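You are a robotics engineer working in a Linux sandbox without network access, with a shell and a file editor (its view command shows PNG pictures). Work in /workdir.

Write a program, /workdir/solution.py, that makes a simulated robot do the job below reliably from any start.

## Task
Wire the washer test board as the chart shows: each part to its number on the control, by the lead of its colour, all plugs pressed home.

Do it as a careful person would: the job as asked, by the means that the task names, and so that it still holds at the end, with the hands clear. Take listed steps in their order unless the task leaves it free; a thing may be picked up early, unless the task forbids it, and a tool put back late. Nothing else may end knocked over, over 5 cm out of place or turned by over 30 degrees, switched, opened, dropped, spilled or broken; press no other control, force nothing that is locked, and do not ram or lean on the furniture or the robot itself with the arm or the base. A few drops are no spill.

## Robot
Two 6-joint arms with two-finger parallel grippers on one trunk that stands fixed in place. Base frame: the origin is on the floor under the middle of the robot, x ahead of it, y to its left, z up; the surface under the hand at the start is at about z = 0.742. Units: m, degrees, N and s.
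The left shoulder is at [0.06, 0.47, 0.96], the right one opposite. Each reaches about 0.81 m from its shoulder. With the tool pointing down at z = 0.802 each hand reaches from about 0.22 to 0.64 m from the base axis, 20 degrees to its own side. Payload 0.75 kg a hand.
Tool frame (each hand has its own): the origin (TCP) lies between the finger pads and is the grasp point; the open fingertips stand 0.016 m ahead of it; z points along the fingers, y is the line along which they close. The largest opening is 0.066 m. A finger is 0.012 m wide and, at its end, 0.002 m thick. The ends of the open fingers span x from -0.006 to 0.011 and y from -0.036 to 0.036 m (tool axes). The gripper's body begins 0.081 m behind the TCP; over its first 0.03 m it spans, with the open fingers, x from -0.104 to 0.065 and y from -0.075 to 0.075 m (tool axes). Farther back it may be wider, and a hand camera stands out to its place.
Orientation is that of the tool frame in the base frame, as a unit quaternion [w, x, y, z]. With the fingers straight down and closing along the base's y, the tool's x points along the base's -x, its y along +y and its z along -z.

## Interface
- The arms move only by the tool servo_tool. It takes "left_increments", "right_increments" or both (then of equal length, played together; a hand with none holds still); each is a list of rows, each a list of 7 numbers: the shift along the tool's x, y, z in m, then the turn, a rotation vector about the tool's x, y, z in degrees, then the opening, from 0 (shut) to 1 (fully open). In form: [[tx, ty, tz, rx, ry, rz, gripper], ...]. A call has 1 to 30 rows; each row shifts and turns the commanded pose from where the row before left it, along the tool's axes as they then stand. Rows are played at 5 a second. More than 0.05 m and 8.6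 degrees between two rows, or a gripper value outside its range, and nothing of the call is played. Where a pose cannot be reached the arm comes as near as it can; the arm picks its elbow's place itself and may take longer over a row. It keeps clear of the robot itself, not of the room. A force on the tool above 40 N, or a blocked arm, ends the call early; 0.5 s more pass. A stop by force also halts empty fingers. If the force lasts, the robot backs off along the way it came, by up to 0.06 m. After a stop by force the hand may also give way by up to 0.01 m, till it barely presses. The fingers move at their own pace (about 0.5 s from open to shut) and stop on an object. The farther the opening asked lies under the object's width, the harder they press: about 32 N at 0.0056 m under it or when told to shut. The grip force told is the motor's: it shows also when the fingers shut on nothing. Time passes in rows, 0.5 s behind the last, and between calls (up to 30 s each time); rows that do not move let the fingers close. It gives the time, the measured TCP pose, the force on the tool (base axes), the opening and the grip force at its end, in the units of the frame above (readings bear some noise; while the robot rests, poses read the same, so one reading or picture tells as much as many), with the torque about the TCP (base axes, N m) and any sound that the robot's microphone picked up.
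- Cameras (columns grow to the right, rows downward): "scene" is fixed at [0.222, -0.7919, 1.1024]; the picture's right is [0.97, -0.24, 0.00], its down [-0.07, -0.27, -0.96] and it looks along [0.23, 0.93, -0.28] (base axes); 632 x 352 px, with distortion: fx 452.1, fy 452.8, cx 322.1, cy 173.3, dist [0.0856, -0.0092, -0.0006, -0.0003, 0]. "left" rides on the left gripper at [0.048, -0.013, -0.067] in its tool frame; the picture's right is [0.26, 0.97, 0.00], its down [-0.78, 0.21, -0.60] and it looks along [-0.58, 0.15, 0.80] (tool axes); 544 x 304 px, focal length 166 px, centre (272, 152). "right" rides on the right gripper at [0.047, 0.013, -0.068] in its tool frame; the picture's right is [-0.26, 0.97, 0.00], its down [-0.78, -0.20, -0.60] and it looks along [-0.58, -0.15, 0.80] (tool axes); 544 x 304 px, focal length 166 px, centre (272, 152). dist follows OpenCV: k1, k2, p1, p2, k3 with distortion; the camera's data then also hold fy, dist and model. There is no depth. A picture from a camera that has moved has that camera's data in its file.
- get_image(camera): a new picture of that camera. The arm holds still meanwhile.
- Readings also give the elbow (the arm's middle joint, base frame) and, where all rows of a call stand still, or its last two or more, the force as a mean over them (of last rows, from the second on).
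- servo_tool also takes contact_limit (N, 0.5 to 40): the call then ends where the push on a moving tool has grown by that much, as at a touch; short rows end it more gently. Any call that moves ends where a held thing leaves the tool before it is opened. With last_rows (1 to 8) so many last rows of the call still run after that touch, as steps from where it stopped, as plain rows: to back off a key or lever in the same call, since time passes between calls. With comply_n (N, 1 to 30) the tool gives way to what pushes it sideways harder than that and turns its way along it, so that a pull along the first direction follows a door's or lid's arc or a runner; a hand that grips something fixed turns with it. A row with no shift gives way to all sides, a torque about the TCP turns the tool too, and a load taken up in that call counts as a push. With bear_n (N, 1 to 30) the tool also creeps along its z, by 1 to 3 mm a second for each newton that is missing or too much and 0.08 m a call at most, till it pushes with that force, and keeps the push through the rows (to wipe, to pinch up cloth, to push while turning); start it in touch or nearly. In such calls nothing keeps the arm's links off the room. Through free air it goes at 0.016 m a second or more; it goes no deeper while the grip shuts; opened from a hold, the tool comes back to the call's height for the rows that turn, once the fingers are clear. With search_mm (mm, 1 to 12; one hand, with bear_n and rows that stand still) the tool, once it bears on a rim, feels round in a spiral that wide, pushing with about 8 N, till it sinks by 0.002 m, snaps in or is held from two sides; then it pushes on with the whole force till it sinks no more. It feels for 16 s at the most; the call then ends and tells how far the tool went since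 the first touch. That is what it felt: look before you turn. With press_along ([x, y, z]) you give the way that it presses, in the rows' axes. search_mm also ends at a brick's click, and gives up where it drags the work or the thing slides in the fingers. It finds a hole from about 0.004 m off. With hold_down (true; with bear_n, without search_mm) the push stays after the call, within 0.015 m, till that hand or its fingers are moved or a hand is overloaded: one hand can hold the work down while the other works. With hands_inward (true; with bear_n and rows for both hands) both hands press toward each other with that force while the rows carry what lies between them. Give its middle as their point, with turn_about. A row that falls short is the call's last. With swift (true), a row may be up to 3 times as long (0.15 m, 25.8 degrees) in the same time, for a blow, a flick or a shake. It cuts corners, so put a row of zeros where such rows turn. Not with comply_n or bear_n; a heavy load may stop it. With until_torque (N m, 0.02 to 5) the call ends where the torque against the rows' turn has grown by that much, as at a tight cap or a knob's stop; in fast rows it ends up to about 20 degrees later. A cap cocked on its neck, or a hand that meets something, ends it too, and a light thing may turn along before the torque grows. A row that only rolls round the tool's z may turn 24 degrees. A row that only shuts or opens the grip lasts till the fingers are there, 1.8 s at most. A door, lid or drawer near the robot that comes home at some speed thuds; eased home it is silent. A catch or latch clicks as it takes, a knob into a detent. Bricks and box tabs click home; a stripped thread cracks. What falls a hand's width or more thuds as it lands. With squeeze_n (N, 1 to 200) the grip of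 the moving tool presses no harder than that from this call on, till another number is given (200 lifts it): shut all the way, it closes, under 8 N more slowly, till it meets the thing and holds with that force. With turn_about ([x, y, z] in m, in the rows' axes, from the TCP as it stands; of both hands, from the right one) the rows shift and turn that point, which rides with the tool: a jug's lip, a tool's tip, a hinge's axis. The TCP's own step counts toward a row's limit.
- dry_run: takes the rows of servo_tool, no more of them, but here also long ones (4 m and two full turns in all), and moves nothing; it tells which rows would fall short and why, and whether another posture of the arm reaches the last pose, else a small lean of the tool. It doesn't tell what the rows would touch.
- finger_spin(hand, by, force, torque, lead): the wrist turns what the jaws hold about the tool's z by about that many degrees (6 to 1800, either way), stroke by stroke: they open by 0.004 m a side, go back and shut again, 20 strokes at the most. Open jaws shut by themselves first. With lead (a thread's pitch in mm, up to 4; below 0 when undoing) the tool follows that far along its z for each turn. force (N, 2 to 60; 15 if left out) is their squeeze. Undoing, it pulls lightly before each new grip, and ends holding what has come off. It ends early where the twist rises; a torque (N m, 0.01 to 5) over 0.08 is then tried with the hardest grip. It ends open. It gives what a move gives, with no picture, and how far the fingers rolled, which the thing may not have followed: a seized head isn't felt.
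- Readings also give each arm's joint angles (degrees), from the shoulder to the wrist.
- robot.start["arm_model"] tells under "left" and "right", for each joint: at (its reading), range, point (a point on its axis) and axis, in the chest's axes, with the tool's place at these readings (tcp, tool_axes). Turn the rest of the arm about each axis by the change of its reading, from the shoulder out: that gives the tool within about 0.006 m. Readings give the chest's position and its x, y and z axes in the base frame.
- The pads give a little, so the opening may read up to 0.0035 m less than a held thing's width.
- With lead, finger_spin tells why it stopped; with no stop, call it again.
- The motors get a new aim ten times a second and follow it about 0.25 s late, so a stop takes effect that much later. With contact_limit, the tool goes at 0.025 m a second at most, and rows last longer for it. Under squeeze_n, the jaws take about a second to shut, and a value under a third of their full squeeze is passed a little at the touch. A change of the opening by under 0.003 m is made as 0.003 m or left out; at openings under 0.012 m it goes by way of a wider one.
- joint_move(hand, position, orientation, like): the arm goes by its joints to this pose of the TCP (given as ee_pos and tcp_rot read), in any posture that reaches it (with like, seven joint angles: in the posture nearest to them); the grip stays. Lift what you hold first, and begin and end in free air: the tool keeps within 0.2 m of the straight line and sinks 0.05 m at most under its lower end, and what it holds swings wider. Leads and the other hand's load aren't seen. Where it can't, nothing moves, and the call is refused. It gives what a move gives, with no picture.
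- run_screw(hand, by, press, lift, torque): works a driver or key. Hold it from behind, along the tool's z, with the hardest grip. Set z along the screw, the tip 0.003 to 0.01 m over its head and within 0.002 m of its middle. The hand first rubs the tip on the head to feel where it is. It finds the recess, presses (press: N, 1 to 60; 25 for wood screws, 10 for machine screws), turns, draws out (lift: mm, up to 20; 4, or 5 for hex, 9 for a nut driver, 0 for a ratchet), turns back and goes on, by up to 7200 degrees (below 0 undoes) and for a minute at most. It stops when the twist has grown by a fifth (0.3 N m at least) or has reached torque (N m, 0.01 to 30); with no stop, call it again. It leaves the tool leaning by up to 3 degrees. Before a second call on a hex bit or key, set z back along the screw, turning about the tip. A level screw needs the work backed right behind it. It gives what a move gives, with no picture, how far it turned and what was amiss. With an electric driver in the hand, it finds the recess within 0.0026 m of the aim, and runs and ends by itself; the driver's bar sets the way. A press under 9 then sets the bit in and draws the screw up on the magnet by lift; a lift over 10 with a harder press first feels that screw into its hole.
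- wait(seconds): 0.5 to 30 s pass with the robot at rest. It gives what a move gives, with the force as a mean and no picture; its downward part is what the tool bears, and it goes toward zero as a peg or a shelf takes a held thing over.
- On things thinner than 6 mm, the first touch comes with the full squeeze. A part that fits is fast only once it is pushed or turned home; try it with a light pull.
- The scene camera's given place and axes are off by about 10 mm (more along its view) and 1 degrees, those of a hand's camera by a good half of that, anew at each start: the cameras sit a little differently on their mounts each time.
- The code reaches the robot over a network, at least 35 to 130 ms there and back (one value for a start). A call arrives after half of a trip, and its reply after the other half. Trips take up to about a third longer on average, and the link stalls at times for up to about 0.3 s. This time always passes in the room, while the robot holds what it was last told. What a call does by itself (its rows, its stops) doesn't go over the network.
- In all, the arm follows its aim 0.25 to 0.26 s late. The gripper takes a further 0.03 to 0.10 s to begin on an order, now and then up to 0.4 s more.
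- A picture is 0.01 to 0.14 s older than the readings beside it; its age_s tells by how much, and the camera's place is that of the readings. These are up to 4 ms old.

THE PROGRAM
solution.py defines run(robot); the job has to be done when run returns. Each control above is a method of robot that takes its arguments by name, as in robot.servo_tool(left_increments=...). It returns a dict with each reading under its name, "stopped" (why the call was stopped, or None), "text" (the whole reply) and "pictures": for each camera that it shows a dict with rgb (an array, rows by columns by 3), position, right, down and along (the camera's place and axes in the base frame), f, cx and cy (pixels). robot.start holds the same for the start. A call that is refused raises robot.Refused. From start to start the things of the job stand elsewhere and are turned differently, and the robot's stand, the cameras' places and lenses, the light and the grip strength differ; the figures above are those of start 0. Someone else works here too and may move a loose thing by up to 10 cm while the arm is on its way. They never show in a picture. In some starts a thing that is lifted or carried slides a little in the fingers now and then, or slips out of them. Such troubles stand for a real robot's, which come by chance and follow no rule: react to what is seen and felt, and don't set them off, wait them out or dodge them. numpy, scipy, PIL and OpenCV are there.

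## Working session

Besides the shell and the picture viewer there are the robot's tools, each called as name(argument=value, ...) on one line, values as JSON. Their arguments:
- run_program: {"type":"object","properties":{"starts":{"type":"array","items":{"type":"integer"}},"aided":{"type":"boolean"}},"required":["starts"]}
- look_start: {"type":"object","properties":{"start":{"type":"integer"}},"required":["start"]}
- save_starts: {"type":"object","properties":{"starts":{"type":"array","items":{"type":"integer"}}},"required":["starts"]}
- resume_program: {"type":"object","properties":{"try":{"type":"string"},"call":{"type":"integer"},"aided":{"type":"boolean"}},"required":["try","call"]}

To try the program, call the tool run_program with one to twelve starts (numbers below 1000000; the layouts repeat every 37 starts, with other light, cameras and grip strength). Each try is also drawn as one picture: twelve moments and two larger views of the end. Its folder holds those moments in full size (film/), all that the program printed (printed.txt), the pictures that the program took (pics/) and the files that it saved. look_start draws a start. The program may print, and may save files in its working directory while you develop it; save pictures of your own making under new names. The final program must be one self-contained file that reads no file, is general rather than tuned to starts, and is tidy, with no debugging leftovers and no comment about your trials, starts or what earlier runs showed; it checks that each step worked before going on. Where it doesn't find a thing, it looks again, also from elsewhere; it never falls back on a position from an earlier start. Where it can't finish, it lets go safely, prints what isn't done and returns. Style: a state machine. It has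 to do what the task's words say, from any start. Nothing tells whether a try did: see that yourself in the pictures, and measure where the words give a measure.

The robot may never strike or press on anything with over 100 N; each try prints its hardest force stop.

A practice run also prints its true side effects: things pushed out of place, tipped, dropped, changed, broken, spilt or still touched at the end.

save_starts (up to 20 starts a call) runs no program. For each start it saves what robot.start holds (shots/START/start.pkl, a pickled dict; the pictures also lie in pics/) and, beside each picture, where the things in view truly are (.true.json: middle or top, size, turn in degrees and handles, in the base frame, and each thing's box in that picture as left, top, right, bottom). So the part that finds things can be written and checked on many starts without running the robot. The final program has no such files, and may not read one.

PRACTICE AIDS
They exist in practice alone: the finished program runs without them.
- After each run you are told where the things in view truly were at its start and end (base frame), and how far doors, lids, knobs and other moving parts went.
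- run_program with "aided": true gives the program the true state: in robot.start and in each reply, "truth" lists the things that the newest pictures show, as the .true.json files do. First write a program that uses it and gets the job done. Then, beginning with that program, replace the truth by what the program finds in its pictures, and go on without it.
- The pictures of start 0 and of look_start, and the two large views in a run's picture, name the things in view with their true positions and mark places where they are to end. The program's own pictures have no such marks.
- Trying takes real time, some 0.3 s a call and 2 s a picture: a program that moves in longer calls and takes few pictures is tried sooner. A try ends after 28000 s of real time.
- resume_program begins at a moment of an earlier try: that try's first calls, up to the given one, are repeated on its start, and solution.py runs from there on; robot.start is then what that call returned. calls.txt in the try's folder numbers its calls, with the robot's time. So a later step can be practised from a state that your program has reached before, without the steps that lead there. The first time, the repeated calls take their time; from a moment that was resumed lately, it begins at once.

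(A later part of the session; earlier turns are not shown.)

```bash
cd /workdir && cat src/80_job.py
```

```text
# ---------------------------------------------------------------- the job

# The chart: the parts from left to right, each with its lead's colour and its number on the control.
CHART = (("coin drop", "yellow", 2), ("door lock", "red", 1), ("water valve", "blue", 4),
         ("level switch", "green", 5), ("drain pump", "black", 3))
SOCKETS = {colour: ((0, y), (CONTROL_X, CONTROL_YS[number - 1])) for y, (_, colour, number) in zip(PART_YS, CHART)}
ORDER = ("green", "blue", "black", "red", "yellow")
OPEN, WIDE_OPEN = 0.032, 0.044
SLACK, TAUT = 0.2, 0.22
MOST_TRIES = 7
SURE, POSSIBLE = 0.62, 0.48
# Yaw, tilt and lean of a hand that looks onto a spot.
VIEW_ANGLES = ((-70, 0, 17), (-70, 20, 0), (-70, 0, -17), (-50, 15, 20), (-70, -5, 0), (-90, 15, -20))
# Ways for a hand to leave the work: a roll, then a step ahead and to the left with the fingers raised.
EXITS = ((0, 0, 0, 0), (-55, 0, 0, 0), (55, 0, 0, 0), (-115, 0, -0.02, 0), (115, 0, 0.02, 0), (0, 0.04, 0, 30))


class Job:
    """The state machine: each state is a method that returns the next one."""

    def __init__(self, robot):
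        self.rig, self.seated, self.begun, self.snapped = Rig(), set(), set(), set()
        self.arms = Arms(robot, self.rig)
        self.plan = Planner(self.arms, self.seated)
        self.loose = {colour: [] for colour in SOCKETS}
        self.tries = {socket: 0 for pair in SOCKETS.values() for socket in pair}
        self.views, self.turns, self.misses, self.low = [], [], [], {}
        self.bearings, self.angles = itertools.cycle((0, 180, 90, -90)), itertools.cycle(VIEW_ANGLES)
        self.passes = self.mishaps = 0
        self.colour = self.socket = self.inserter = None
        self.plug = self.anchor = self.holder = self.held = None

    # Moving about

    def on_board(self, x, y, z):
        return carry(self.rig.board, np.array([[x, y, z]]) * MM)[0]

    def rest_pose(self, hand):
        return tool_pose([0.3, 0.38 * SIDE[hand], 1.02])

    def aloft(self, hand):
        return self.arms.pose(hand)[2, 3] > self.rig.board[2, 3] + 0.05

    def go(self, goals, pace=1.0):
        """Travel to poses, rising first and sinking last where they lie low."""
        routes = {}
        for hand, goal in goals.items():
            ends = (self.arms.pose(hand), goal)
            level = 0.785 + min(0.13, 0.02 + 0.5 * apart(*ends)[0])
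            routes[hand] = [self.plan.ease(hand, shift((level - end[2, 3]) * Z) @ end)
                            for end in ends if end[2, 3] < level - 0.02] + [goal]
        self.arms.move(routes, pace)

    def rest(self, *hands):
        goals = {hand: self.rest_pose(hand) for hand in hands}
        goals = {hand: pose for hand, pose in goals.items() if apart(self.arms.pose(hand), pose)[0] > 0.05}
        if goals:
            self.go(goals)

    def withdraw(self, hand, exits):
        """Rise gently from the work; where a lead has caught on the hand, sink back and slip out another way."""
        start = self.low[hand]
        for roll, x, y, tilt in exits:
            dodges = [self.plan.ease(hand, shift([x, y, rise]) @ start @ turn(Y, -tilt), leeway, 6)
                      for rise, leeway in ((0.01, 0.003), (0.15, 0.01))]
            joints = self.rig.joints(hand, np.array([start, *dodges]))
            joints[:, 5] -= SIDE[hand] * roll
            try:
                self.arms.move({hand: [start, *self.rig.tool(hand, np.clip(joints, *JOINT_LIMITS))]}, contact_limit=25)
                break
            except Mishap:
                note("snagged", roll, tilt, place(self.arms.pose(hand) - start) / MM, mmdeg(inverse(start) @ self.arms.pose(hand))[3:])  #D
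                self.arms.move({hand: start}, 0.6)

    # Looking

    def look_from(self, hand, wish, *leeway):
        self.go({hand: self.plan.ease(hand, wish, *leeway)})
        return self.arms.look(hand)

    def scan(self, spot):
        """Three views onto a spot, by the nearer hand; over the board it stays above the leads' arches."""
        hand = "left" if spot[1] > 0 else "right"
        self.rest(OTHER[hand])
        self.arms.opening[hand] = FULL_GAP
        distance = 0.2 - 0.07 * ramp(abs((spot - place(self.rig.board)) @ self.rig.board[:3, 1]), 0.13, 0.22)
        stand_off = shift(distance * np.array([0.2, 0, -1]))
        return [self.look_from(hand, tool_pose(spot, yaw * SIDE[hand], tilt) @ turn(X, lean), 0.02, 15, stand_off)
                for yaw, tilt, lean in itertools.islice(self.angles, 3)]

    def first_sight(self, hand):
        """Find where the camera sits on this hand, and with it the board."""
        arms, rig, views = self.arms, self.rig, [self.arms.look(hand)]
        told = inverse(forward(hand, views[0].joints)) @ views[0].told_pose
        for x, y in ((0.3, 0.2), (0.37, 0.05), (0.42, -0.05), (0.32, 0), (0.42, 0.14), (0.34, -0.1)):
            arms.move({hand: tool_pose([x, y * SIDE[hand], 1.03])})
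            views.append(arms.look(hand))
            if len(views) > 2:
                rig.mount[hand], share = fit_mount(views, told)
                view = arms.look(hand)
                seen = share > 0.6 and rig.learn(view, find_board(view))
                note("mount", hand, share, seen)  #D
                if seen:
                    return
                del rig.mount[hand]
        raise Mishap("the board was not found")

    def loose_plugs(self, views, colour):
        """The poses of the loose plugs of this colour that the views show best, and how sure that is."""
        found = [locate_plug(views_of(views, place(guess)) or views, colour, guess)
                 for guess in plug_guesses(views, colour, self.rig.board, self.plan.likely)]
        if not found:
            return [], 0
        poses, sureness = (np.array(part) for part in zip(*found))
        sureness -= 0.3 * (1 - self.plan.likely(place(poses)))
        sureness -= 0.04 * self.failures(poses, 0.015)
        note("seen", colour, *[np.r_[place(inverse(self.rig.board) @ p) / MM, s * 100] for p, s in zip(poses, sureness)])  #D
        plugs = []
        for index in np.argsort(-sureness)[:(sureness > min(SURE, sureness.max()) - 0.08).sum()]:
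            if all(norm(place(poses[index] - other)) > 0.016 for other in plugs):
                plugs.append(poses[index])
        return plugs[:2 - len(self.seated.intersection(SOCKETS[colour]))], sureness.max()

    # Holding

    def stations(self):
        return {self.inserter: Planner.REAR, OTHER[self.inserter]: Planner.FRONT}

    def failures(self, poses, radius):
        """How often a pick has failed this near to each pose."""
        return sum(norm(place(poses) - miss) < radius for miss in self.misses)

    def straddle(self, hand, pose, plug):
        """Bring the fingers down on both sides of a plug; where a neighbour is in the way, from behind or ahead."""
        arms, along = self.arms, unit(plug[:3, 2] * [1, 1, 0])
        station = (carry(pose, PAD[None])[0] - place(plug)) @ along
        arms.move({hand: backed(pose, 0.014)}, 0.4)
        lag = arms.lag(hand)
        for offset in (0, -0.022 - station, 0.026 - station):
            start = shift(offset * along) @ pose
            if offset:
                arms.move({hand: backed(np.array([pose, start]), 0.02)}, 0.4, lag)
            arms.move({hand: start}, 0.3, lag)
            arms.settle(hand, start, pose[:3, 1])
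            note("straddle", offset, place(inverse(arms.pose(hand)) @ start) / MM)  #D
            if place(inverse(arms.pose(hand)) @ start)[2] < 6 * MM:
                if offset:
                    arms.move({hand: pose}, 0.15)
                    arms.settle(hand, pose, pose[:3, 1])
                return True
        return False

    def held_pose(self):
        if not self.arms.grips(self.holder):
            raise Mishap("the plug has slipped out")
        return self.arms.pose(self.holder) @ self.held

    def measure_held(self, hands):
        """Look at the held plug with these hands' cameras and correct its pose in the grip; gives the views."""
        self.held_pose()
        views = [self.arms.look(hand) for hand in hands]
        expected = squared_up(self.held, self.arms.gap(self.holder))
        held, fit = fit_held(views, self.arms.pose(self.holder), expected)
        note("held", *hands, fit.share, fit.met, place(held)[::2] / MM, grip_angle(held), "moved", grip_roll(held), (place(held) - place(self.held))[::2] / MM, grip_angle(held) - grip_angle(self.held))  #D
        shot("held", views, self.arms.pose(self.holder) @ held)  #D
        if fit.share > 0.33:
            self.held = squared_up(held, self.arms.gap(self.holder))
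        elif len(hands) > 1:
            raise Mishap("the plug is not to be seen between the fingers")
        return views

    def shut_on(self, hand, plug, kinds):
        """Shut a hand on a plug at this pose; False unless the gap tells of one of these kinds of grip."""
        held = inverse(self.arms.pose(hand)) @ plug
        self.arms.grip(hand, 0)
        self.low.clear()
        note("shut", hand, self.arms.gap(hand) / MM, place(held) / MM, grip_angle(held), grip_roll(held))  #D
        if grip_kind(self.arms.gap(hand)) not in kinds:
            return False
        self.holder, self.held = hand, squared_up(held, self.arms.gap(hand))
        return True

    def let_go(self, hand, distance=0.05):
        """Open a hand and take it away: backward in free air, upward from the work."""
        self.arms.grip(hand, max(OPEN, self.arms.opening[hand]))
        if hand == self.holder:
            self.holder = None
        if self.aloft(hand):
            self.arms.move({hand: backed(self.arms.pose(hand), distance)}, 0.6)
        else:
            self.low[hand] = shift(0.025 * Z) @ self.arms.pose(hand)
            self.withdraw(hand, EXITS)

    def ready(self):
        """Whether the plug is held so that it can be pressed home: by its rear, and at a good angle."""
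        pads = carry(inverse(self.held), PAD[None])[0] / MM
        grips = np.array([inverse(self.held), self.plan.insertion(self.socket)[1]])
        cost, least = self.plan.pressing(self.holder, self.socket, grips)
        return (self.arms.gap(self.holder) > 14 * MM and norm(pads[:2]) < 5.5 and pads[2] < 4
                and 5 < grip_angle(self.held) < 72 and cost < least + 8)

    def rank(self, socket):
        """Of a lead's sockets the one farther to its hand's side comes first: the other end is to lie out there."""
        return 0.3 * socket[0] - SIDE[self.plan.insertion(socket)[0]] * socket[1]

    def root(self):
        """Where the lead is plugged in already, if it is."""
        sockets = self.seated.intersection(SOCKETS[self.colour])
        return self.on_board(*sockets.pop(), 30) if sockets else None

    def free_spot(self, aside):
        """A place on the table this far (mm) to the holder's side, in easy reach and clear of the other leads."""
        spots = np.array([self.on_board(x, SIDE[self.holder] * aside, TABLE_Z) for x in range(-20, 101, 20)])
        others = [plug for colour in SOCKETS if colour != self.colour for plug in self.loose[colour]]
        room = norm(spots[:, None] - np.reshape(others, (-1, 3))).min(1, initial=0.1)
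        away, stretch = norm(spots - self.on_board(*self.socket, 0)), norm(spots - SHOULDER[self.holder])
        return spots[(room - 0.3 * away - 4 * np.maximum(0, stretch - 0.5) ** 2).argmax()]

    # Plugging in

    def depth(self, leeway=6 * MM):
        """How far the held plug's tip lies below the socket's mouth; beside the mouth it counts as above it."""
        miss = carry(inverse(self.plan.socket_pose(self.socket)) @ self.held_pose(), TIP * [Z] * MM)[0] - TIP * Z * MM
        return miss[2] if norm(miss[:2]) < leeway else -2 * MM

    def skim(self, lag):
        """Set the tip down on a bare spot beside the mouth and run it across, pushing a lead out of the way."""
        arms, hand = self.arms, self.holder
        pose = self.plan.socket_pose(self.socket) @ inverse(self.held)
        for bearing in itertools.islice(self.bearings, 4):
            way = turn(Z, heading(place(pose) - SHOULDER[hand]) + bearing)[:3, 0]
            start = shift(-0.016 * way) @ pose
            arms.move({hand: shift(0.015 * Z) @ [arms.pose(hand), start]}, 0.3, lag)
            arms.bear(hand, shift(-2 * MM * Z) @ start, 1, lag)
            note("skim", bearing, mmdeg(inverse(self.plan.socket_pose(self.socket)) @ self.held_pose())[:3])  #D
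            if arms.pose(hand)[2, 3] < pose[2, 3] + 1.5 * MM:
                break
        for length in (-0.008, 0.004, 0.018):
            arms.move({hand: shift(length * way - MM * Z) @ pose}, 0.1, lag)
            note("   to", mmdeg(inverse(self.plan.socket_pose(self.socket)) @ self.held_pose())[:3])  #D
        arms.move({hand: shift([0.015 * way + 2 * MM * Z, 2 * MM * Z]) @ pose}, 0.3, lag)

    def touch_down(self, lag):
        """Lower the tip onto the mouth, clearing leads away that it meets; gives the pose to press from and the lag."""
        arms, hand = self.arms, self.holder
        pose = self.plan.socket_pose(self.socket, -3 * MM) @ inverse(self.held)
        for attempt in range(4):
            if attempt:
                self.skim(lag)
            arms.settle(hand, shift((5 if attempt else 6) * MM * Z) @ pose, Z)
            note("hover", mmdeg(inverse(self.plan.socket_pose(self.socket)) @ arms.pose(hand) @ self.held), arms.joints(hand))  #D
            settled = arms.lag(hand)
            arms.bear(hand, pose, 2, settled)
            note("pressed", 2, "snap" in arms.sounds, mmdeg(inverse(self.plan.socket_pose(self.socket)) @ self.held_pose()), np.array(arms.reply[hand + "_contact_force"]))  #D
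            if self.depth(4 * MM) > -1.5 * MM:
                break
        return pose, settled

    def feel_in(self, pose, lag):
        """Work the plug's tip into the mouth, feeling for it if need be; gives the pose to press from."""
        arms, hand = self.arms, self.holder
        for wiggles in (0, 5):
            if self.depth() < 3 * MM:
                arms.bear(hand, pose, 9, lag, wiggles)
                note("pressed", 9, "snap" in arms.sounds, mmdeg(inverse(self.plan.socket_pose(self.socket)) @ self.held_pose()), np.array(arms.reply[hand + "_contact_force"]))  #D
        if self.depth() > 2.3 * MM:
            return pose
        arms.bear(hand, pose, 0, lag)
        arms.search(hand)
        note("pressed", 9, "search", "snap" in arms.sounds, mmdeg(inverse(self.plan.socket_pose(self.socket)) @ self.held_pose()), np.array(arms.reply[hand + "_contact_force"]))  #D
        self.measure_held([hand])
        return shift(place((self.held_pose() - pose @ self.held) @ shift(TIP * Z * MM))) @ pose

    def press(self, pose, lag, force, wiggles=5):
        """Press down on the held plug from the height that it has got to; a negative force pulls."""
        sunk = self.arms.pose(self.holder)[2, 3] - pose[2, 3] - 2 * MM * (force > 0)
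        self.arms.bear(self.holder, shift(sunk * Z) @ pose, force, lag, wiggles)
< truncated lines 280-338 >
...        (70, 80, 170, -70, 0, 0), (-20, 120, 250, -80, 70, 100),
                                             (60, 200, 250, -110, 60, 140), (130, 230, 150, -80, 5, 0),
                                             (30, 260, 140, -95, 0, 0), (-50, 230, 150, -60, 0, 0)):
                wish = tool_pose(np.array([x, y * side, z]) * MM, yaw * side, tilt) @ turn(Z, -roll * side)
                views.append(self.look_from(hand, rig.board @ wish))
                rig.learn(views[-1], doubt=4)
            note("survey", hand, len(rig.sightings[hand]))  #D
            self.rest(hand)
        for view in views:
            view.pose = rig.tool(view.hand, view.joints) @ rig.mount[view.hand]
        for colour in SOCKETS:
            self.loose[colour] = [place(plug) for plug in self.loose_plugs(views, colour)[0]]
        return self.choose

    def choose(self):
        """Take up the next empty socket, of each lead the outer one first."""
        if "pop" in self.arms.sounds:
            return self.inspect
        for most in (3, MOST_TRIES):
            for colour in ORDER:
                for socket in sorted(SOCKETS[colour], key=self.rank):
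                    if socket not in self.seated and self.tries[socket] < most:
                        self.tries[socket] += 1
                        self.colour, self.socket, self.inserter = colour, socket, self.plan.insertion(socket)[0]
                        self.passes = self.mishaps = 0
                        note("=====", colour, socket, self.inserter)  #D
                        return self.check if socket in self.begun else self.find
        return self.inspect if self.socket else self.finish

    def find(self):
        """Look for the lead's loose plugs, first where they were last seen, and choose one."""
        spots = [self.on_board(x, y, TABLE_Z) for x, y in lattice((-30, 140), (-290, -90, 90, 290))]
        if self.loose[self.colour]:
            last = np.mean(self.loose[self.colour], 0)
            spots = sorted([last, *spots], key=lambda spot: norm(spot - last))
        finds = []
        while spots and len(finds) < 12:
            spot = spots.pop(0)
            views = self.scan(spot)
            plugs, sureness = self.loose_plugs(views, self.colour)
            finds.append((sureness, spot, plugs, views))
            if sureness > SURE and min(norm(place(plug) - spot) for plug in plugs) < 0.08:
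                break
            if sureness > POSSIBLE and all(norm(place(plugs[0]) - find[1]) > 0.035 for find in finds):
                spots.insert(0, place(plugs[0]))
        sureness, _, plugs, self.views = max(finds, key=lambda find: find[0])
        if sureness < POSSIBLE:
            return self.choose
        plugs.sort(key=lambda plug: self.plan.pick(plug, self.stations())[0] + 8 * self.failures(plug, 0.012))
        self.plug, self.loose[self.colour] = plugs[0], [place(plug) for plug in plugs]
        self.anchor = self.root()
        if len(plugs) > 1 and norm(place(plugs[1]) - self.on_board(*self.socket, 0)) < SLACK:
            self.anchor = place(plugs[1])
        return self.pick

    def pick(self):
        """Close in on the plug, looking on the way, and grip it."""
        arms, plug = self.arms, self.plug
        cost, hand, pose = self.plan.pick(plug, self.stations(), whim=4 * self.failures(plug, 0.018))
        self.misses.append(place(plug))
        self.rest(OTHER[hand])
        arms.opening[hand] = WIDE_OPEN
        for distance in (0.07, 0.025):
            if cost > UNREACHABLE:
                return self.choose
            if distance > 0.05:
                self.go({hand: backed(pose, distance)})
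            else:
                arms.move({hand: backed(pose, distance)}, 0.6)
            self.views = [arms.look(hand), *self.views[:3]]
            plug, sureness = locate_plug(self.views, self.colour, plug)
            shot("pick", self.views[:1], plug)  #D
            cost, hand, pose = self.plan.pick(plug, {hand: self.stations()[hand]}, pose)
            note("pick", hand, sureness, cost, place(inverse(self.rig.board) @ plug) / MM, plug[2, :3] / DEG, mmdeg(inverse(plug) @ pose)[3:])  #D
            if sureness < POSSIBLE:
                return self.choose
        arms.opening[hand] = (2 * np.abs(pose[:3, 1] @ plug[:3, :3]) @ BODY + 9) * MM
        askew = 8 < abs(grip_roll(inverse(pose) @ plug)) < 75
        if self.straddle(hand, pose, plug) and self.shut_on(hand, plug, ["narrow", "wide"] + ["across"] * int(askew)):
            return self.lift
        self.let_go(hand)
        return self.choose

    def lift(self):
        """Raise the plug and see how it sits between the fingers."""
        self.arms.move({self.holder: backed(self.arms.pose(self.holder), 0.06)}, 0.5)
        self.measure_held([self.holder])
        self.misses.pop()
        return self.meet

    def meet(self):
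        """Bring the plug to where the hands can pass it on till the inserter has it by its rear, tip forward."""
        arms, hand = self.arms, self.holder
        lifted = np.array([0.4, 0.12 * SIDE[hand], self.rig.board[2, 3] + 0.48])
        anchor, reach = (lifted, 0.06) if self.anchor is None else (self.anchor, SLACK)
        cost, plug, turns = self.plan.handover(hand, self.held, self.socket, anchor, reach, self.passes)
        self.passes += 1
        if cost > UNREACHABLE or self.passes > 4:
            note("no handover")  #D
            return self.put_down
        note("meet", cost, place(inverse(self.rig.board) @ plug) / MM, plug[2, :3], norm(place(plug) - anchor), *[self.rig.joints(h, plug @ g) for h, g in [(self.holder, inverse(self.held))] + turns])  #D
        self.plug, self.turns = plug, list(turns)
        pose = plug @ inverse(self.held)
        way = place(pose - arms.pose(hand))
        rise = shift(max(0, way[2]) * 0.4 * Z + 0.3 * way) @ arms.pose(hand)
        arms.move({hand: [self.plan.ease(hand, rise, angle=30), pose]}, 0.8)
        return self.hand_over

    def hand_over(self):
        """The free hand takes the plug; where it shuts on the other's fingers, it tries farther from them."""
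        arms, giver = self.arms, self.holder
        hand, grip = self.turns.pop(0)

        def goal(spacing=0.0):
            plug = self.held_pose()
            plug = plug @ turn(Z, 0 if plug[:3, 0] @ self.plug[:3, 0] > 0 else 180)
            return plug @ shift(-np.sign(grip[2, 2]) * spacing * Z) @ grip

        arms.opening[hand] = WIDE_OPEN
        distance, angle = apart(arms.pose(hand), goal())
        route = [backed(goal(), 0.03)]
        if distance > 0.12 or angle > 70:
            route = [backed(arms.pose(hand), 0.04)] * int(distance < 0.12) + [backed(goal(), 0.09)] + route
        arms.move({hand: route})
        kinds = [("wide", "across", "narrow")[np.digitize(abs(grip_roll(inverse(grip))), (15, 75))]]
        for attempt, spacing in enumerate(np.array([1.5 * ("across" in kinds), 2, 4, 0]) * MM):
            self.measure_held(HANDS)
            pose = goal(spacing)
            arms.move({hand: pose}, 0.3)
            if arms.settle(hand, pose, pose[:3, 1]) and apart(pose, goal(spacing))[0] < 5 * MM:
                if self.shut_on(hand, self.held_pose(), kinds if attempt < 3 else ("narrow", "wide")):
                    break
            arms.grip(hand, WIDE_OPEN)
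            arms.move({hand: backed(goal(), 0.03)}, 0.5)
        else:
            raise Mishap("the other hand got no hold of the plug")
        self.let_go(giver)
        if self.turns:
            return self.hand_over
        self.measure_held(HANDS)
        arms.move({giver: [backed(arms.pose(giver), 0.05), self.rest_pose(giver)]})
        return self.carry if self.ready() else self.meet

    def carry(self):
        """Bring the plug over its socket, laying a hanging end of the lead down beside the board."""
        arms, hand = self.arms, self.holder
        hover = self.plan.socket_pose(self.socket, 0.03) @ inverse(self.held)
        route = []
        if self.anchor is None:
            spot = self.free_spot(min(420, SIDE[hand] * self.socket[1] + 320))
            foot = self.on_board(*self.socket, TABLE_Z)
            self.anchor = foot + 0.18 * unit(spot - foot) + 0.03 * X
            arms.move({hand: [self.plan.ease(hand, shift(0.08 * Z) @ arms.pose(hand)),
                              self.plan.ease(hand, put(hover, spot + 0.4 * Z), 0.02, 40)]}, 0.6)
            arms.wait(6)
            route = [put(hover, spot + 0.15 * Z)]
        self.loose[self.colour] = [self.anchor]
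        span = place(hover) - self.anchor
        route.append(shift(max(0.06, np.sqrt(max(0, TAUT ** 2 - norm(span[:2]) ** 2)) - span[2]) * Z) @ hover)
        arms.move({hand: [self.plan.ease(hand, pose, 0.015, 25) for pose in route]}, 0.6)
        arms.wait(2)
        arms.move({hand: hover}, 0.4)
        return self.insert

    def insert(self):
        """Line the plug's tip up with the socket's mouth, clear of leads, and press it in."""
        arms, hand = self.arms, self.holder
        for attempt in range(4):
            view, = self.measure_held([hand])
            if not self.ready():
                break
            self.rig.learn(view)
            above, near, hover = (self.plan.socket_pose(self.socket, height) @ inverse(self.held)
                                  for height in (0.028, 0.012, 0.003))
            arms.move({hand: near}, 0.3)
            free_lag = arms.lag(hand)
            arms.move({hand: hover}, 0.3)
            self.begun.add(self.socket)
            self.snapped.discard(self.socket)
            pose, lag = self.touch_down(free_lag)
            self.press_home(self.feel_in(pose, lag), lag)
            if self.socket not in self.snapped:
                self.measure_held([hand])
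            if self.socket in self.snapped or self.depth() > 3 * MM:
                return self.check
            arms.move({hand: above}, 0.3, free_lag)
            self.begun.remove(self.socket)
        return self.meet

    def check(self):
        """Let the plug stand and see if it is home; else press anew, and pull it out if a lead is caught under it."""
        arms, hand, socket = self.arms, self.holder or self.inserter, self.socket
        for attempt in range(4):
            grip = self.plan.regrip(hand, socket)
            self.face_socket(hand, grip)
            gap = seat_gap(arms.look(hand), self.rig.board, socket)
            if gap is None:
                gap = 1.7 * MM if socket in self.snapped else 4.5 * MM
            if gap < (1.3 + 0.3 * attempt if socket in self.snapped else attempt - 2) * MM:
                self.seated.add(socket)
                break
            plug = self.plan.socket_pose(socket, gap - 9 * MM)
            lag = self.seize(hand, plug, grip)
            if not self.holder:
                self.loose[self.colour] = [place(plug)]
                break
            if attempt >= 3 - (socket in self.snapped) and self.passes < 5 and self.pull_out(plug @ grip, lag):
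                self.passes += 1
                self.anchor = place(plug) - 0.1 * Z if self.root() is None else self.root()
                return self.carry
            self.press_home(plug @ grip, lag)
        else:
            self.let_go(hand)
            return self.choose
        self.begun.remove(socket)
        self.let_go(hand)
        return self.choose

    def inspect(self):
        """Look at each seated plug; one that is gone or has come up is taken in hand again."""
        self.arms.sounds.discard("pop")
        self.socket = None
        for hand in HANDS:
            self.rest(OTHER[hand])
            self.arms.opening[hand] = OPEN
            for socket in sorted(self.seated):
                inserter, grip = self.plan.insertion(socket)
                if inserter == hand and self.tries[socket] < MOST_TRIES:
                    wish = backed(self.plan.socket_pose(socket, 0.02) @ grip, 0.035)
                    gaps = (seat_gap(self.look_from(hand, wish @ turn(X, lean), 0.003), self.rig.board, socket)
                            for lean in (0, 12, -12))
                    if not any(gap is not None and gap < (1.8 + 0.2 * self.tries[socket]) * MM for gap in gaps):
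                        self.seated.remove(socket)
                        self.begun.add(socket)
                    self.arms.move({hand: self.plan.ease(hand, shift(0.1 * Z) @ wish, 0.01, 8)}, 0.5)
        note("inspected", len(self.seated))  #D
        return self.choose

    def recover(self):
        """After a mishap: clear the empty hands away, then go on with the held plug or look for it again."""
        self.mishaps += 1
        stop = self.arms.reply["stopped"] or ""
        if self.holder and (self.socket in self.begun or self.mishaps > 4 or not self.arms.grips(self.holder)):
            fallen = place(self.arms.pose(self.holder)) * [1, 1, 0] + self.on_board(0, 0, TABLE_Z) * Z
            self.holder, self.loose[self.colour] = None, [fallen]
        for hand in HANDS:
            if hand != self.holder and apart(self.arms.pose(hand), self.rest_pose(hand))[0] > 0.05:
                if hand in stop and hand in self.low and self.aloft(hand):
                    self.withdraw(hand, self.plan.random.permutation(EXITS[1:]))
                self.let_go(hand, 0.08)
                self.rest(hand)
        if self.holder:
            return self.meet if self.mishaps < 3 else self.put_down
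        return self.choose if self.colour else self.survey

    def put_down(self):
        """Lay the held plug beside the board, or on its bare middle if the lead is too short, to begin anew."""
        hand, spot, root = self.holder, self.free_spot(245), self.root()
        if root is not None and norm(spot - root) > 0.27:
            spot = self.on_board(55, -100 * SIDE[hand], BOARD_Z)
        self.rest(OTHER[hand])
        wish = tool_pose(spot + 0.05 * Z, heading(spot - SHOULDER[hand]), 20)
        self.go({hand: self.plan.ease(hand, wish, 0.01, 30)}, 0.6)
        self.let_go(hand)
        self.loose[self.colour] = [spot]
        return self.choose

    def finish(self):
        """End with both hands empty and clear of the work."""
        if self.holder:
            self.put_down()
        self.rest(*HANDS)

    def report(self):
        for part, colour, number in CHART:
            for socket, name in zip(SOCKETS[colour], (f"the {part}", f"control {number}")):
                if socket not in self.seated:
                    print(f"Not done: the {colour} lead is not plugged into {name}.")


def run(robot):
    job = Job(robot)
    state, mishaps = job.survey, 0
    state = resume(job, robot) or state  #D
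    while state:
        snap(job, state.__name__)  #D
        try:
            state = state()
        except (Mishap, robot.Refused) as mishap:
            print(f"In {state.__name__}: {mishap}")
            note("MISHAP", state.__name__, mishap)  #D
            mishaps += 1
            state = job.recover if mishaps < 20 else job.finish if mishaps < 24 else None
    job.report()
```

```bash
cd /workdir && sed -n 276,345p src/80_job.py
```

```text
    def press(self, pose, lag, force, wiggles=5):
        """Press down on the held plug from the height that it has got to; a negative force pulls."""
        sunk = self.arms.pose(self.holder)[2, 3] - pose[2, 3] - 2 * MM * (force > 0)
        self.arms.bear(self.holder, shift(sunk * Z) @ pose, force, lag, wiggles)
        if wiggles: note("pressed", force, "snap" in self.arms.sounds, mmdeg(inverse(self.plan.socket_pose(self.socket)) @ self.held_pose()), np.array(self.arms.reply[self.holder + "_contact_force"]))  #D

    def press_home(self, pose, lag):
        """While the tip is in the mouth, press harder till the plug snaps, and once more; then ease off."""
        for force, depth in ((13, 0.8), (19, 1.8), (24, 2.5), (28, 2.5), (16, 2.5)):
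            if "snap" not in self.arms.sounds and depth * MM < self.depth() < 11 * MM:
                self.press(pose, lag, force)
        if "snap" not in self.arms.sounds:
            self.press(pose, lag, -3, 0)
        if "snap" in self.arms.sounds:
            self.press(pose, lag, 18)
            self.press(pose, lag, -3, 0)
            self.arms.sounds.remove("snap")
            self.snapped.add(self.socket)

    def pull_out(self, pose, lag):
        """Draw the held plug out of its socket again; False if it does not come."""
        for force in (-16, -25, -34, -42):
            self.press(pose, lag, force)
            if self.depth() < 0:
                self.arms.move({self.holder: shift(0.03 * Z) @ pose}, 0.3, lag)
                self.measure_held([self.holder])
                self.arms.sounds.discard("pop")
                self.begun.remove(self.socket)
                return True
        self.press(pose, lag, 3, 0)
        return False

    def face_socket(self, hand, grip):
        """Open a hand, and bring it over the socket unless it is there."""
        pose = self.plan.socket_pose(self.socket) @ grip
        self.rest(OTHER[hand])
        self.holder = None
        self.arms.grip(hand, OPEN)
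        if apart(self.arms.pose(hand), pose)[0] > 0.03:
            self.go({hand: backed(pose, 0.05)})
            self.arms.move({hand: backed(pose, 0.015)}, 0.4)

    def seize(self, hand, plug, grip):
        """Shut a hand on a plug that stands in the socket; gives the arm's lag."""
        for distance in (0.012, 0):
            self.arms.move({hand: backed(plug @ grip, distance)}, 0.4)
        if not self.arms.settle(hand, plug @ grip, Z):
            raise Mishap("the fingers do not get round the plug")
        lag = self.arms.lag(hand)
        self.shut_on(hand, plug, ("wide", "across"))
        return lag

    # States

    def survey(self):
        """Calibrate the cameras and the arms on the board, and note where the leads lie."""
        arms, rig, views = self.arms, self.rig, []
        arms.opening = {hand: FULL_GAP for hand in HANDS}
        arms.move({hand: self.rest_pose(hand) for hand in HANDS})
        for hand, side in SIDE.items():
            self.first_sight(hand)
            for x, y, z, yaw, tilt, roll in ((30, 100, 160, 30, -5, 0), (0, 60, 130, -15, 25, 0),
                                             (70, 80, 170, -70, 0, 0), (-20, 120, 250, -80, 70, 100),
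                                             (60, 200, 250, -110, 60, 140), (130, 230, 150, -80, 5, 0),
                                             (30, 260, 140, -95, 0, 0), (-50, 230, 150, -60, 0, 0)):
                wish = tool_pose(np.array([x, y * side, z]) * MM, yaw * side, tilt) @ turn(Z, -roll * side)
                views.append(self.look_from(hand, rig.board @ wish))
                rig.learn(views[-1], doubt=4)
            note("survey", hand, len(rig.sightings[hand]))  #D
            self.rest(hand)
```

```bash
cd /workdir && cat src/50_arms.py src/70_planner.py
```

```text
# ---------------------------------------------------------------- moving the arms

FULL_GAP = 0.066
# For each joint: how far friction keeps it from its aim (degrees), and its stiffness (N m a degree).
DEAD_BAND = np.array([0.28, 0.65, 0.42, 0.15, 0.12, 0.25])
STIFFNESS = np.array([0.75, 4.6, 4.0, 1.36, 0.65, 0.18])
SHOULDER_STOP = 67.8
WIGGLE = 0.8


class Mishap(Exception):
    """A step did not go as planned."""


def rows_needed(hand, path):
    """The share of a row that each step of a joint path takes at full speed."""
    poses = forward(hand, path)
    shifts, turns = apart(poses[:-1], poses[1:])
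    return np.max([shifts / 0.048, turns / 8.4, np.abs(np.diff(path, axis=0)).max(1) / 11], 0) + 1e-6


class Arms:
    """Moves the tools to true poses through servo_tool and keeps track of what each arm has been told."""

    def __init__(self, robot, rig):
        self.robot, self.rig, self.reply = robot, rig, robot.start
        self.aim = {hand: self.joints(hand) for hand in HANDS}
        self.slack = {hand: np.zeros(6) for hand in HANDS}
        self.opening = {hand: min(FULL_GAP, self.gap(hand)) for hand in HANDS}
        self.sounds = set()

    def joints(self, hand):
        joints = np.delete(np.array(self.reply[hand + "_joint angles"], float), 2)
        miss = self.reply[hand + "_ee_pos"] - place(forward(hand, joints))
        return joints + np.linalg.pinv(jacobian(hand, joints), 0.05) @ miss

    def pose(self, hand):
        return self.rig.tool(hand, self.joints(hand))

    def gap(self, hand):
        return self.reply[hand + "_finger_gap"]

    def grips(self, hand):
        return self.opening[hand] == 0 and self.gap(hand) > 8 * MM

    def lag(self, hand):
        """How far the load keeps the joints from their aim."""
        return self.aim[hand] - self.slack[hand] - self.joints(hand)

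    def listen(self, reply):
        for line in reply["text"].splitlines():
            self.sounds.update(sound for sound in ("snap", "pop") if line.startswith("heard") and sound in line)
        return reply

    def look(self, hand):
        picture = self.listen(self.robot.get_image(camera=hand))["pictures"][hand]
        view = View(picture, hand, self.joints(hand), self.gap(hand))
        view.index = len(SPY.log) - 1  #D
        if hand in self.rig.mount:
            view.pose = self.pose(hand) @ self.rig.mount[hand]
            if not self.grips(hand):
                view.mask_fingers(self.rig.mount[hand])
        return view

    def play(self, paths, **options):
        """One row for each entry of the hands' equally long joint paths; False if the call was stopped."""
        for first in range(0, len(next(iter(paths.values()))), 30):
            for hand, path in paths.items():
                part = np.array([self.aim[hand], *path[first:first + 30]])
                poses = forward(hand, part)
                steps = untwist(inverse(poses[:-1]) @ poses[1:]) / [1, 1, 1, DEG, DEG, DEG]
                opening = float(self.opening[hand] / FULL_GAP)
                options[hand + "_increments"] = [row + [opening] for row in steps.round(8).tolist()]
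                for step in np.diff(part, axis=0):
                    self.slack[hand] = np.clip(self.slack[hand] + step, -DEAD_BAND, DEAD_BAND)
                self.aim[hand] = part[-1]
            self.reply = self.listen(self.robot.servo_tool(**options))
            if self.reply["stopped"] or "out of reach" in self.reply["text"]:
                note("STOP", self.reply["stopped"] or "out of reach")  #D
                for hand in HANDS:
                    self.aim[hand], self.slack[hand] = self.joints(hand), np.zeros(6)
                return False
        return True

    def follow(self, routes, pace, **options):
        """Take the hands together through their joint waypoints, easing in and out."""
        marks = {hand: np.cumsum([0, *rows_needed(hand, route)]) for hand, route in routes.items()}
        for count in itertools.count(int(max(mark[-1] for mark in marks.values()) / pace) + 1):
            speeds = np.minimum(np.arange(1, count + 1), 3)
            progress = np.cumsum([0, *np.minimum(speeds, speeds[::-1])])
            paths = {hand: np.array([np.interp(progress / progress[-1], mark / mark[-1], angle)
                                     for angle in routes[hand].T]).T for hand, mark in marks.items()}
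            if all(rows_needed(hand, path).max() <= pace for hand, path in paths.items()):
                return self.play({hand: path[1:] for hand, path in paths.items()}, **options)

    def move(self, goals, pace=1.0, free_lag=None, **options):
        """Straight to each hand's pose, or through its list of poses, aiming past the joints' friction."""
        routes = {}
        for hand, poses in goals.items():
            now, lag, route = self.joints(hand), self.lag(hand) if free_lag is None else free_lag, [self.aim[hand]]
            for joints in self.rig.joints(hand, np.reshape(poses, (-1, 4, 4))):
                step, now = joints - now, joints
                lag = lag * np.exp(-(norm(step) / 40) ** 2)
                slack = np.where(np.abs(step) > 0.07, 0.9 * DEAD_BAND * np.sign(step), self.slack[hand] / 2)
                route.extend(straight(hand, route[-1], np.clip(joints + lag + slack, *JOINT_LIMITS)))
            routes[hand] = np.array(route)
        if not self.follow(routes, pace, **options):
            raise Mishap(self.reply["stopped"] or "a pose was out of reach")

    def bear(self, hand, pose, force, lag, wiggles=0):
        """Wind up the soft joints till the tool, at this pose, presses straight down; then wiggle the wrist."""
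        joints = self.rig.joints(hand, pose)
        sinking = self.rig.joints(hand, shift(-MM * Z) @ pose) - joints
        unloaded = joints + lag + 0.9 * DEAD_BAND * np.tanh(sinking / 0.03)
        winding = -jacobian(hand, joints)[2] / DEG / STIFFNESS
        aim = unloaded + winding * min(force, max(0, SHOULDER_STOP - unloaded[1]) / winding[1])
        swings = [(0, 0, 0, np.cos(phase), np.sin(phase), 0) for phase in np.arange(wiggles) * 150 * DEG]
        route = np.array([self.aim[hand], aim, *(aim + WIGGLE * np.array(swing) / STIFFNESS for swing in swings), aim])
        route[1:, 1] = np.minimum(route[1:, 1], SHOULDER_STOP)
        self.follow({hand: route}, 0.15)

    def search(self, hand):
        """Let the arm feel for a hole below the tool. If it finds none, a nudge into a stop brings its aim back."""
        aim, down = forward(hand, self.aim[hand]), -self.pose(hand)[2, :3]
        if self.play({hand: [self.aim[hand]] * 4}, bear_n=9, search_mm=4, press_along=down.tolist()):
            self.play({hand: [solve(hand, shift(-3 * MM * Z) @ aim)]}, contact_limit=0.5)

    def settle(self, hand, pose, loose):
        """Correct the aim till the tool is at the pose, or blocked; a miss along the loose direction counts less."""
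        corrections = np.zeros(3)
        for attempt in range(10):
            now, before = self.pose(hand), self.joints(hand)
            miss = place(now) - place(pose)
            corrections += miss
            if norm(miss - 0.6 * loose * (miss @ loose)) < (1 + 0.1 * attempt) * MM and apart(now, pose)[1] < 1.5:
                break
            if norm(miss) > 9 * MM or norm(corrections) > 18 * MM:
                note("blocked", miss / MM)  #D
                return False
            self.move({hand: pose}, 0.3)
            went = self.joints(hand) - before
            self.slack[hand] = np.where(np.abs(went) > 0.12, DEAD_BAND * np.sign(went), self.slack[hand])
        return True

    def grip(self, hand, gap):
        self.opening[hand] = gap
        self.play({hand: [self.aim[hand]] * 2})

    def wait(self, seconds):
        self.reply = self.listen(self.robot.wait(seconds=seconds))


# ---------------------------------------------------------------- choosing grips and poses

HAND_CORNERS = np.array([(x, y * side, z) for side in (1, -1) for x, y, z in (
    (27, 42, -48), (-25, 42, -50), (66, 32, -62), (32, 75, -81), (-32, 75, -81), (-104, 30, -81),
    (-104, 30, -111), (45, 45, -200), (-45, 45, -200), (5, 32, -15))]) * MM
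# Boxes (mm): the table, the board, the control and the parts in the board's frame; the robot's own deck.
FIXTURES = np.array([[(-900, -900, -900), (900, 900, TABLE_Z)], list(zip(BOARD_XS, BOARD_YS, (-90, BOARD_Z))),
                     [(103, -135, -90), (157, 135, 0)],
                     *([(-13, y - 15, -90), (13, y + 15, 0)] for y in PART_YS),
                     *([(-46, y - 22, -90), (-13, y + 22, 0)] for y in PART_YS)]) * MM
DECK = np.array([[(-900, -900, 0), (160, 900, 830)]]) * MM


def grip_pose(angle, along, across=0.0):
    """A tool in the plug's frame, its pads at a place (mm), the plug's tip turned by angle to its camera."""
    return shift(np.array([across, 0, along]) * MM) @ turn(Y, -angle) @ shift(-PAD)


def grip_angle(held):
    return np.arctan2(held[0, 2], held[2, 2]) / DEG


def grip_roll(held):
    return wrap(np.arctan2(held[1, 0], held[1, 1]) / DEG, 180)


def grip_kind(gap):
    """How shut fingers hold a plug, by the gap between them."""
    return (None, "narrow", "wide", "across", None)[np.digitize(gap / MM, (8, 14, 18.4, 22.5))]


def squared_up(held, gap):
    """The pose of a plug in the tool's frame once the fingers have shut on it to this gap."""
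    roll = {"narrow": 90, "wide": 0}.get(grip_kind(gap), grip_roll(held))
    return shift(place(held) * [1, 0, 1]) @ turn(Y, grip_angle(held)) @ turn(Z, roll)


def backed(poses, distance):
    return poses @ shift(-distance * Z)


def box_distance(points, boxes):
    """The signed distance of points from the nearest box."""
    beyond = np.maximum(boxes[:, 0] - points[..., None, :], points[..., None, :] - boxes[:, 1])
    return (norm(np.maximum(beyond, 0)) + np.minimum(beyond.max(-1), 0)).min(-1)


class Planner:
    """Weighs tool poses by how easily an arm takes them and how clear the hand stays."""

    # Where the pads take a plug (mm along it), and the cost of the weaker grip across its corners.
    FRONT, REAR, ACROSS = 11, -4, 6.5

    def __init__(self, arms, seated):
        self.arms, self.rig, self.seated = arms, arms.rig, seated
        self.random = np.random.RandomState(0)

    def socket_pose(self, socket, height=0.0):
        """The pose of a plug with its tip this high over the socket's mouth."""
        return self.rig.board @ shift(np.array([*socket, TIP[2]]) * MM + height * Z) @ turn(Y, 180)

    def boxes(self):
        plugs = [[(x - 9, y - 12, 0), (x + 9, y + 12, 36)] for x, y in self.seated]
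        return np.vstack([FIXTURES, np.reshape(plugs, (-1, 2, 3)) * MM])

    def clearance(self, points):
        """The signed distance of points from the table, the board with all that is on it, and the deck."""
        local = carry(inverse(self.rig.board), points)
        return np.minimum(box_distance(local, self.boxes()), box_distance(points, DECK))

    def buried(self, points):
        """How far points lie below the top of what is at or right beside them."""
        local, boxes = carry(inverse(self.rig.board), points)[..., None, :], self.boxes()
        beside = np.maximum(boxes[:, 0] - local, local - boxes[:, 1])[..., :2].max(-1)
        return ((boxes[:, 1, 2] - local[..., 2]) * ramp(beside, 2 * MM, 0)).max(-1)

    def likely(self, points):
        """How well each place suits a loose plug, which lies on something and not in it."""
        clearance = self.clearance(points)
        return ramp(clearance, -3 * MM, 3 * MM) - 0.25 * ramp(clearance, 8 * MM, 22 * MM)

    def effort(self, hand, poses, room=0.02):
        corners = carry(poses, HAND_CORNERS)
        local, free = carry(inverse(self.rig.board), corners), self.clearance(corners).min(-1)
        chart = np.max([0.205 + 0.4 * local[..., 2] - 0.9 * local[..., 0], np.abs(local[..., 1]) - 0.27,
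                        local[..., 2] - 0.225], 0).min(-1)
        crowding = 4 * np.maximum(0, 1 - free / room) ** 2 + 2 * np.maximum(0, 1 - chart / 0.03)
        return strain(self.rig.joints(hand, poses)) + crowding

    def ease(self, hand, wish, distance=0.03, angle=15, tool=np.eye(4)):
        """A pose that the arm takes easily, with the frame that bears the tool near the wished one."""
        spread = np.array([distance] * 3 + [angle * DEG] * 3)

        def score(values):
            return -self.effort(hand, wish @ twist(values) @ tool, 0.04) - norm(values / spread) ** 2

        return wish @ twist(climb(score, np.zeros((1, 6)), spread, rounds=10)[0][0]) @ tool

    def pressing(self, hand, socket, grips):
        """The cost of pressing a plug home by each grip; the shoulder needs room to bear down."""
        poses = self.socket_pose(socket) @ grips
        return self.effort(hand, poses) + (np.maximum(0, self.rig.joints(hand, poses)[..., 1] - 57) / 4) ** 2

    def insertion(self, socket):
        """The hand and the grip that suit a socket best: across the plug's corners only for a far one."""
        angles, rolls = lattice(np.arange(25, 63, 2.5), (0, 32, -32)).T
        grips = turn(Z, rolls) @ grip_pose(angles, self.REAR)
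        costs = np.array([self.pressing(hand, socket, grips) - SIDE[hand] * socket[1] / 40 for hand in HANDS])
        costs += ((angles - 30) / 18) ** 2 + self.ACROSS * (rolls != 0)
        hand, grip = np.unravel_index(costs.argmin(), costs.shape)
        return HANDS[hand], grips[grip]

    def regrip(self, hand, socket):
        """Some good grip on a plug that stands in its socket."""
        angles, rolls = lattice(np.arange(15, 63, 2.5), (0, 32, -32)).T
        grips = turn(Z, rolls) @ grip_pose(angles, self.REAR)
        costs = self.pressing(hand, socket, grips) + ((angles - 25) / 25) ** 2 + self.ACROSS * (rolls != 0)
        return grips[(costs + self.random.rand(len(costs))).argmin()]

    def pick(self, plug, stations, near=None, whim=0):
        """The cost, hand and tool pose for taking up a lying plug, each hand at its station along it."""
        upright = max((plug @ turn(Z, roll) for roll in range(0, 360, 90)), key=lambda pose: pose[2, 0])
        on_edge = abs(plug[2, 1]) > abs(plug[2, 0])
        upright = shift(np.clip(7.5 * MM - self.clearance(place(plug)[None])[0], -MM, 3 * MM) * Z) @ upright
        angle, lean, flip, rise = lattice(np.arange(37.5, 143, 7.5), np.arange(-40, 41, 5), (0, 180), (0, 3, 6)).T
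        height, width = BODY[[1, 0]] if on_edge else BODY[:2]
        fingertips = lattice((-6, 11), (-width - 6.5, width + 6.5), [16]) * MM
        options = []
        for hand, station in stations.items():
            pads = upright @ shift(station * MM * Z) @ turn(Z, lean) @ turn(Y, -angle)
            poses = shift(np.outer(rise + 0.12 * np.abs(lean), MM * Z)) @ pads @ turn(Z, flip) @ shift(-PAD)
            top_edges = carry(inverse(poses) @ upright, lattice([height], (-width, width), [station]) * MM)
            costs = (self.effort(hand, poses) + strain(self.rig.joints(hand, backed(poses, 0.04))) / 4
                     + (lean / 15) ** 2 + 20 * np.maximum(0, 0.8 + poses[:, 2, 2]) + (rise / (2 + 2 * on_edge)) ** 2
                     + 12 * ramp(self.buried(carry(poses, fingertips)).max(-1), 2 * MM, 11 * MM)
                     + 12 * ramp(top_edges[..., 2].max(-1), 11 * MM, 18 * MM))
            if station == self.FRONT:
                costs += ((angle - 110) / 20) ** 2 + UNREACHABLE * (angle < 90) + 3 * on_edge * (angle < 120)
            else:
                costs += ((angle - 80) / 30) ** 2 + flip / 150
            costs += whim * self.random.rand(len(costs)) if near is None else (apart(poses, near)[1] / 20) ** 2
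            options.append((costs.min() + 2 * whim * self.random.rand(), hand, poses[costs.argmin()]))
        return min(options, key=lambda option: option[0])

    def meeting(self, turns, last, anchor, reach):
        """The cost and plug pose that suit these turns of (hand, grip) and the way on to the last joints."""
        def score(values):
            poses, cost = twist(values), 0
            joints = [self.rig.joints(hand, poses @ grip) for hand, grip in turns]
            for hand, grip in turns:
                cost += self.effort(hand, poses @ grip, 0.11)
                cost += strain(self.rig.joints(hand, backed(poses @ grip, 0.06))) / 2
            cost += (norm(joints[0] - self.arms.joints(turns[0][0])) + norm(joints[-1] - last)) / 200
            cost += norm(joints[1] - self.arms.joints(turns[1][0])) / 400
            cost += sum((norm(again - joints[0]) / 120) ** 2 for again in joints[2:])
            cost += (np.maximum(0, norm(place(poses) - anchor) - reach) / 0.025) ** 2
            cost += (np.maximum(0, 0.3 - poses[:, 0, 3]) / 0.03) ** 2 + 4 * np.maximum(0, 0.2 - poses[:, 2, 2]) ** 2
            return -cost

        turned = Rotation.random(1200, random_state=self.random).as_rotvec()
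        centre = anchor + unit(np.array([0.38, 0, 1.2]) - anchor) * reach
        starts = np.c_[np.tile(centre, (len(turned), 1)), turned]
        starts = starts[np.argsort(-score(starts))[:4]]
        found, scores = climb(score, starts, np.array([0.03] * 3 + [0.2] * 3), rounds=8, brood=40)
        return -scores[0], twist(found[0])

    def handover(self, holder, held, socket, anchor, reach, whim):
        """Where to bring a held plug and the grips by which it gets ready; whim gives other ways a chance."""
        def facing(first, second):
            return first[:3, 2] @ second[:3, 2] < np.cos(108 * DEG)

        inserter, ready = self.insertion(socket)
        grip, helper = inverse(held), OTHER[inserter]
        last = self.rig.joints(inserter, self.socket_pose(socket) @ ready)
        rolls = turn(Z, np.arange(0, 360, 90))
        readies = rolls[::2] @ ready
        if holder == helper:
            ways = [[(inserter, ready)] for ready in readies if facing(grip, ready)]
            ways = ways or [[(inserter, rear)] for rear in rolls @ grip_pose(45, self.REAR) if facing(grip, rear)]
        else:
            fronts = [*(rolls @ grip_pose(135, self.FRONT)), *(rolls @ grip_pose(165, self.FRONT))]
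            ways = [[(helper, front), (inserter, ready)] for front in fronts
                    for ready in readies if facing(grip, front) and facing(front, ready)]
        plans = [(*self.meeting([(holder, grip), *way], last, anchor, reach), way) for way in ways]
        return min(plans, key=lambda plan: plan[0] + whim * self.random.rand(), default=(np.inf, None, None))
```

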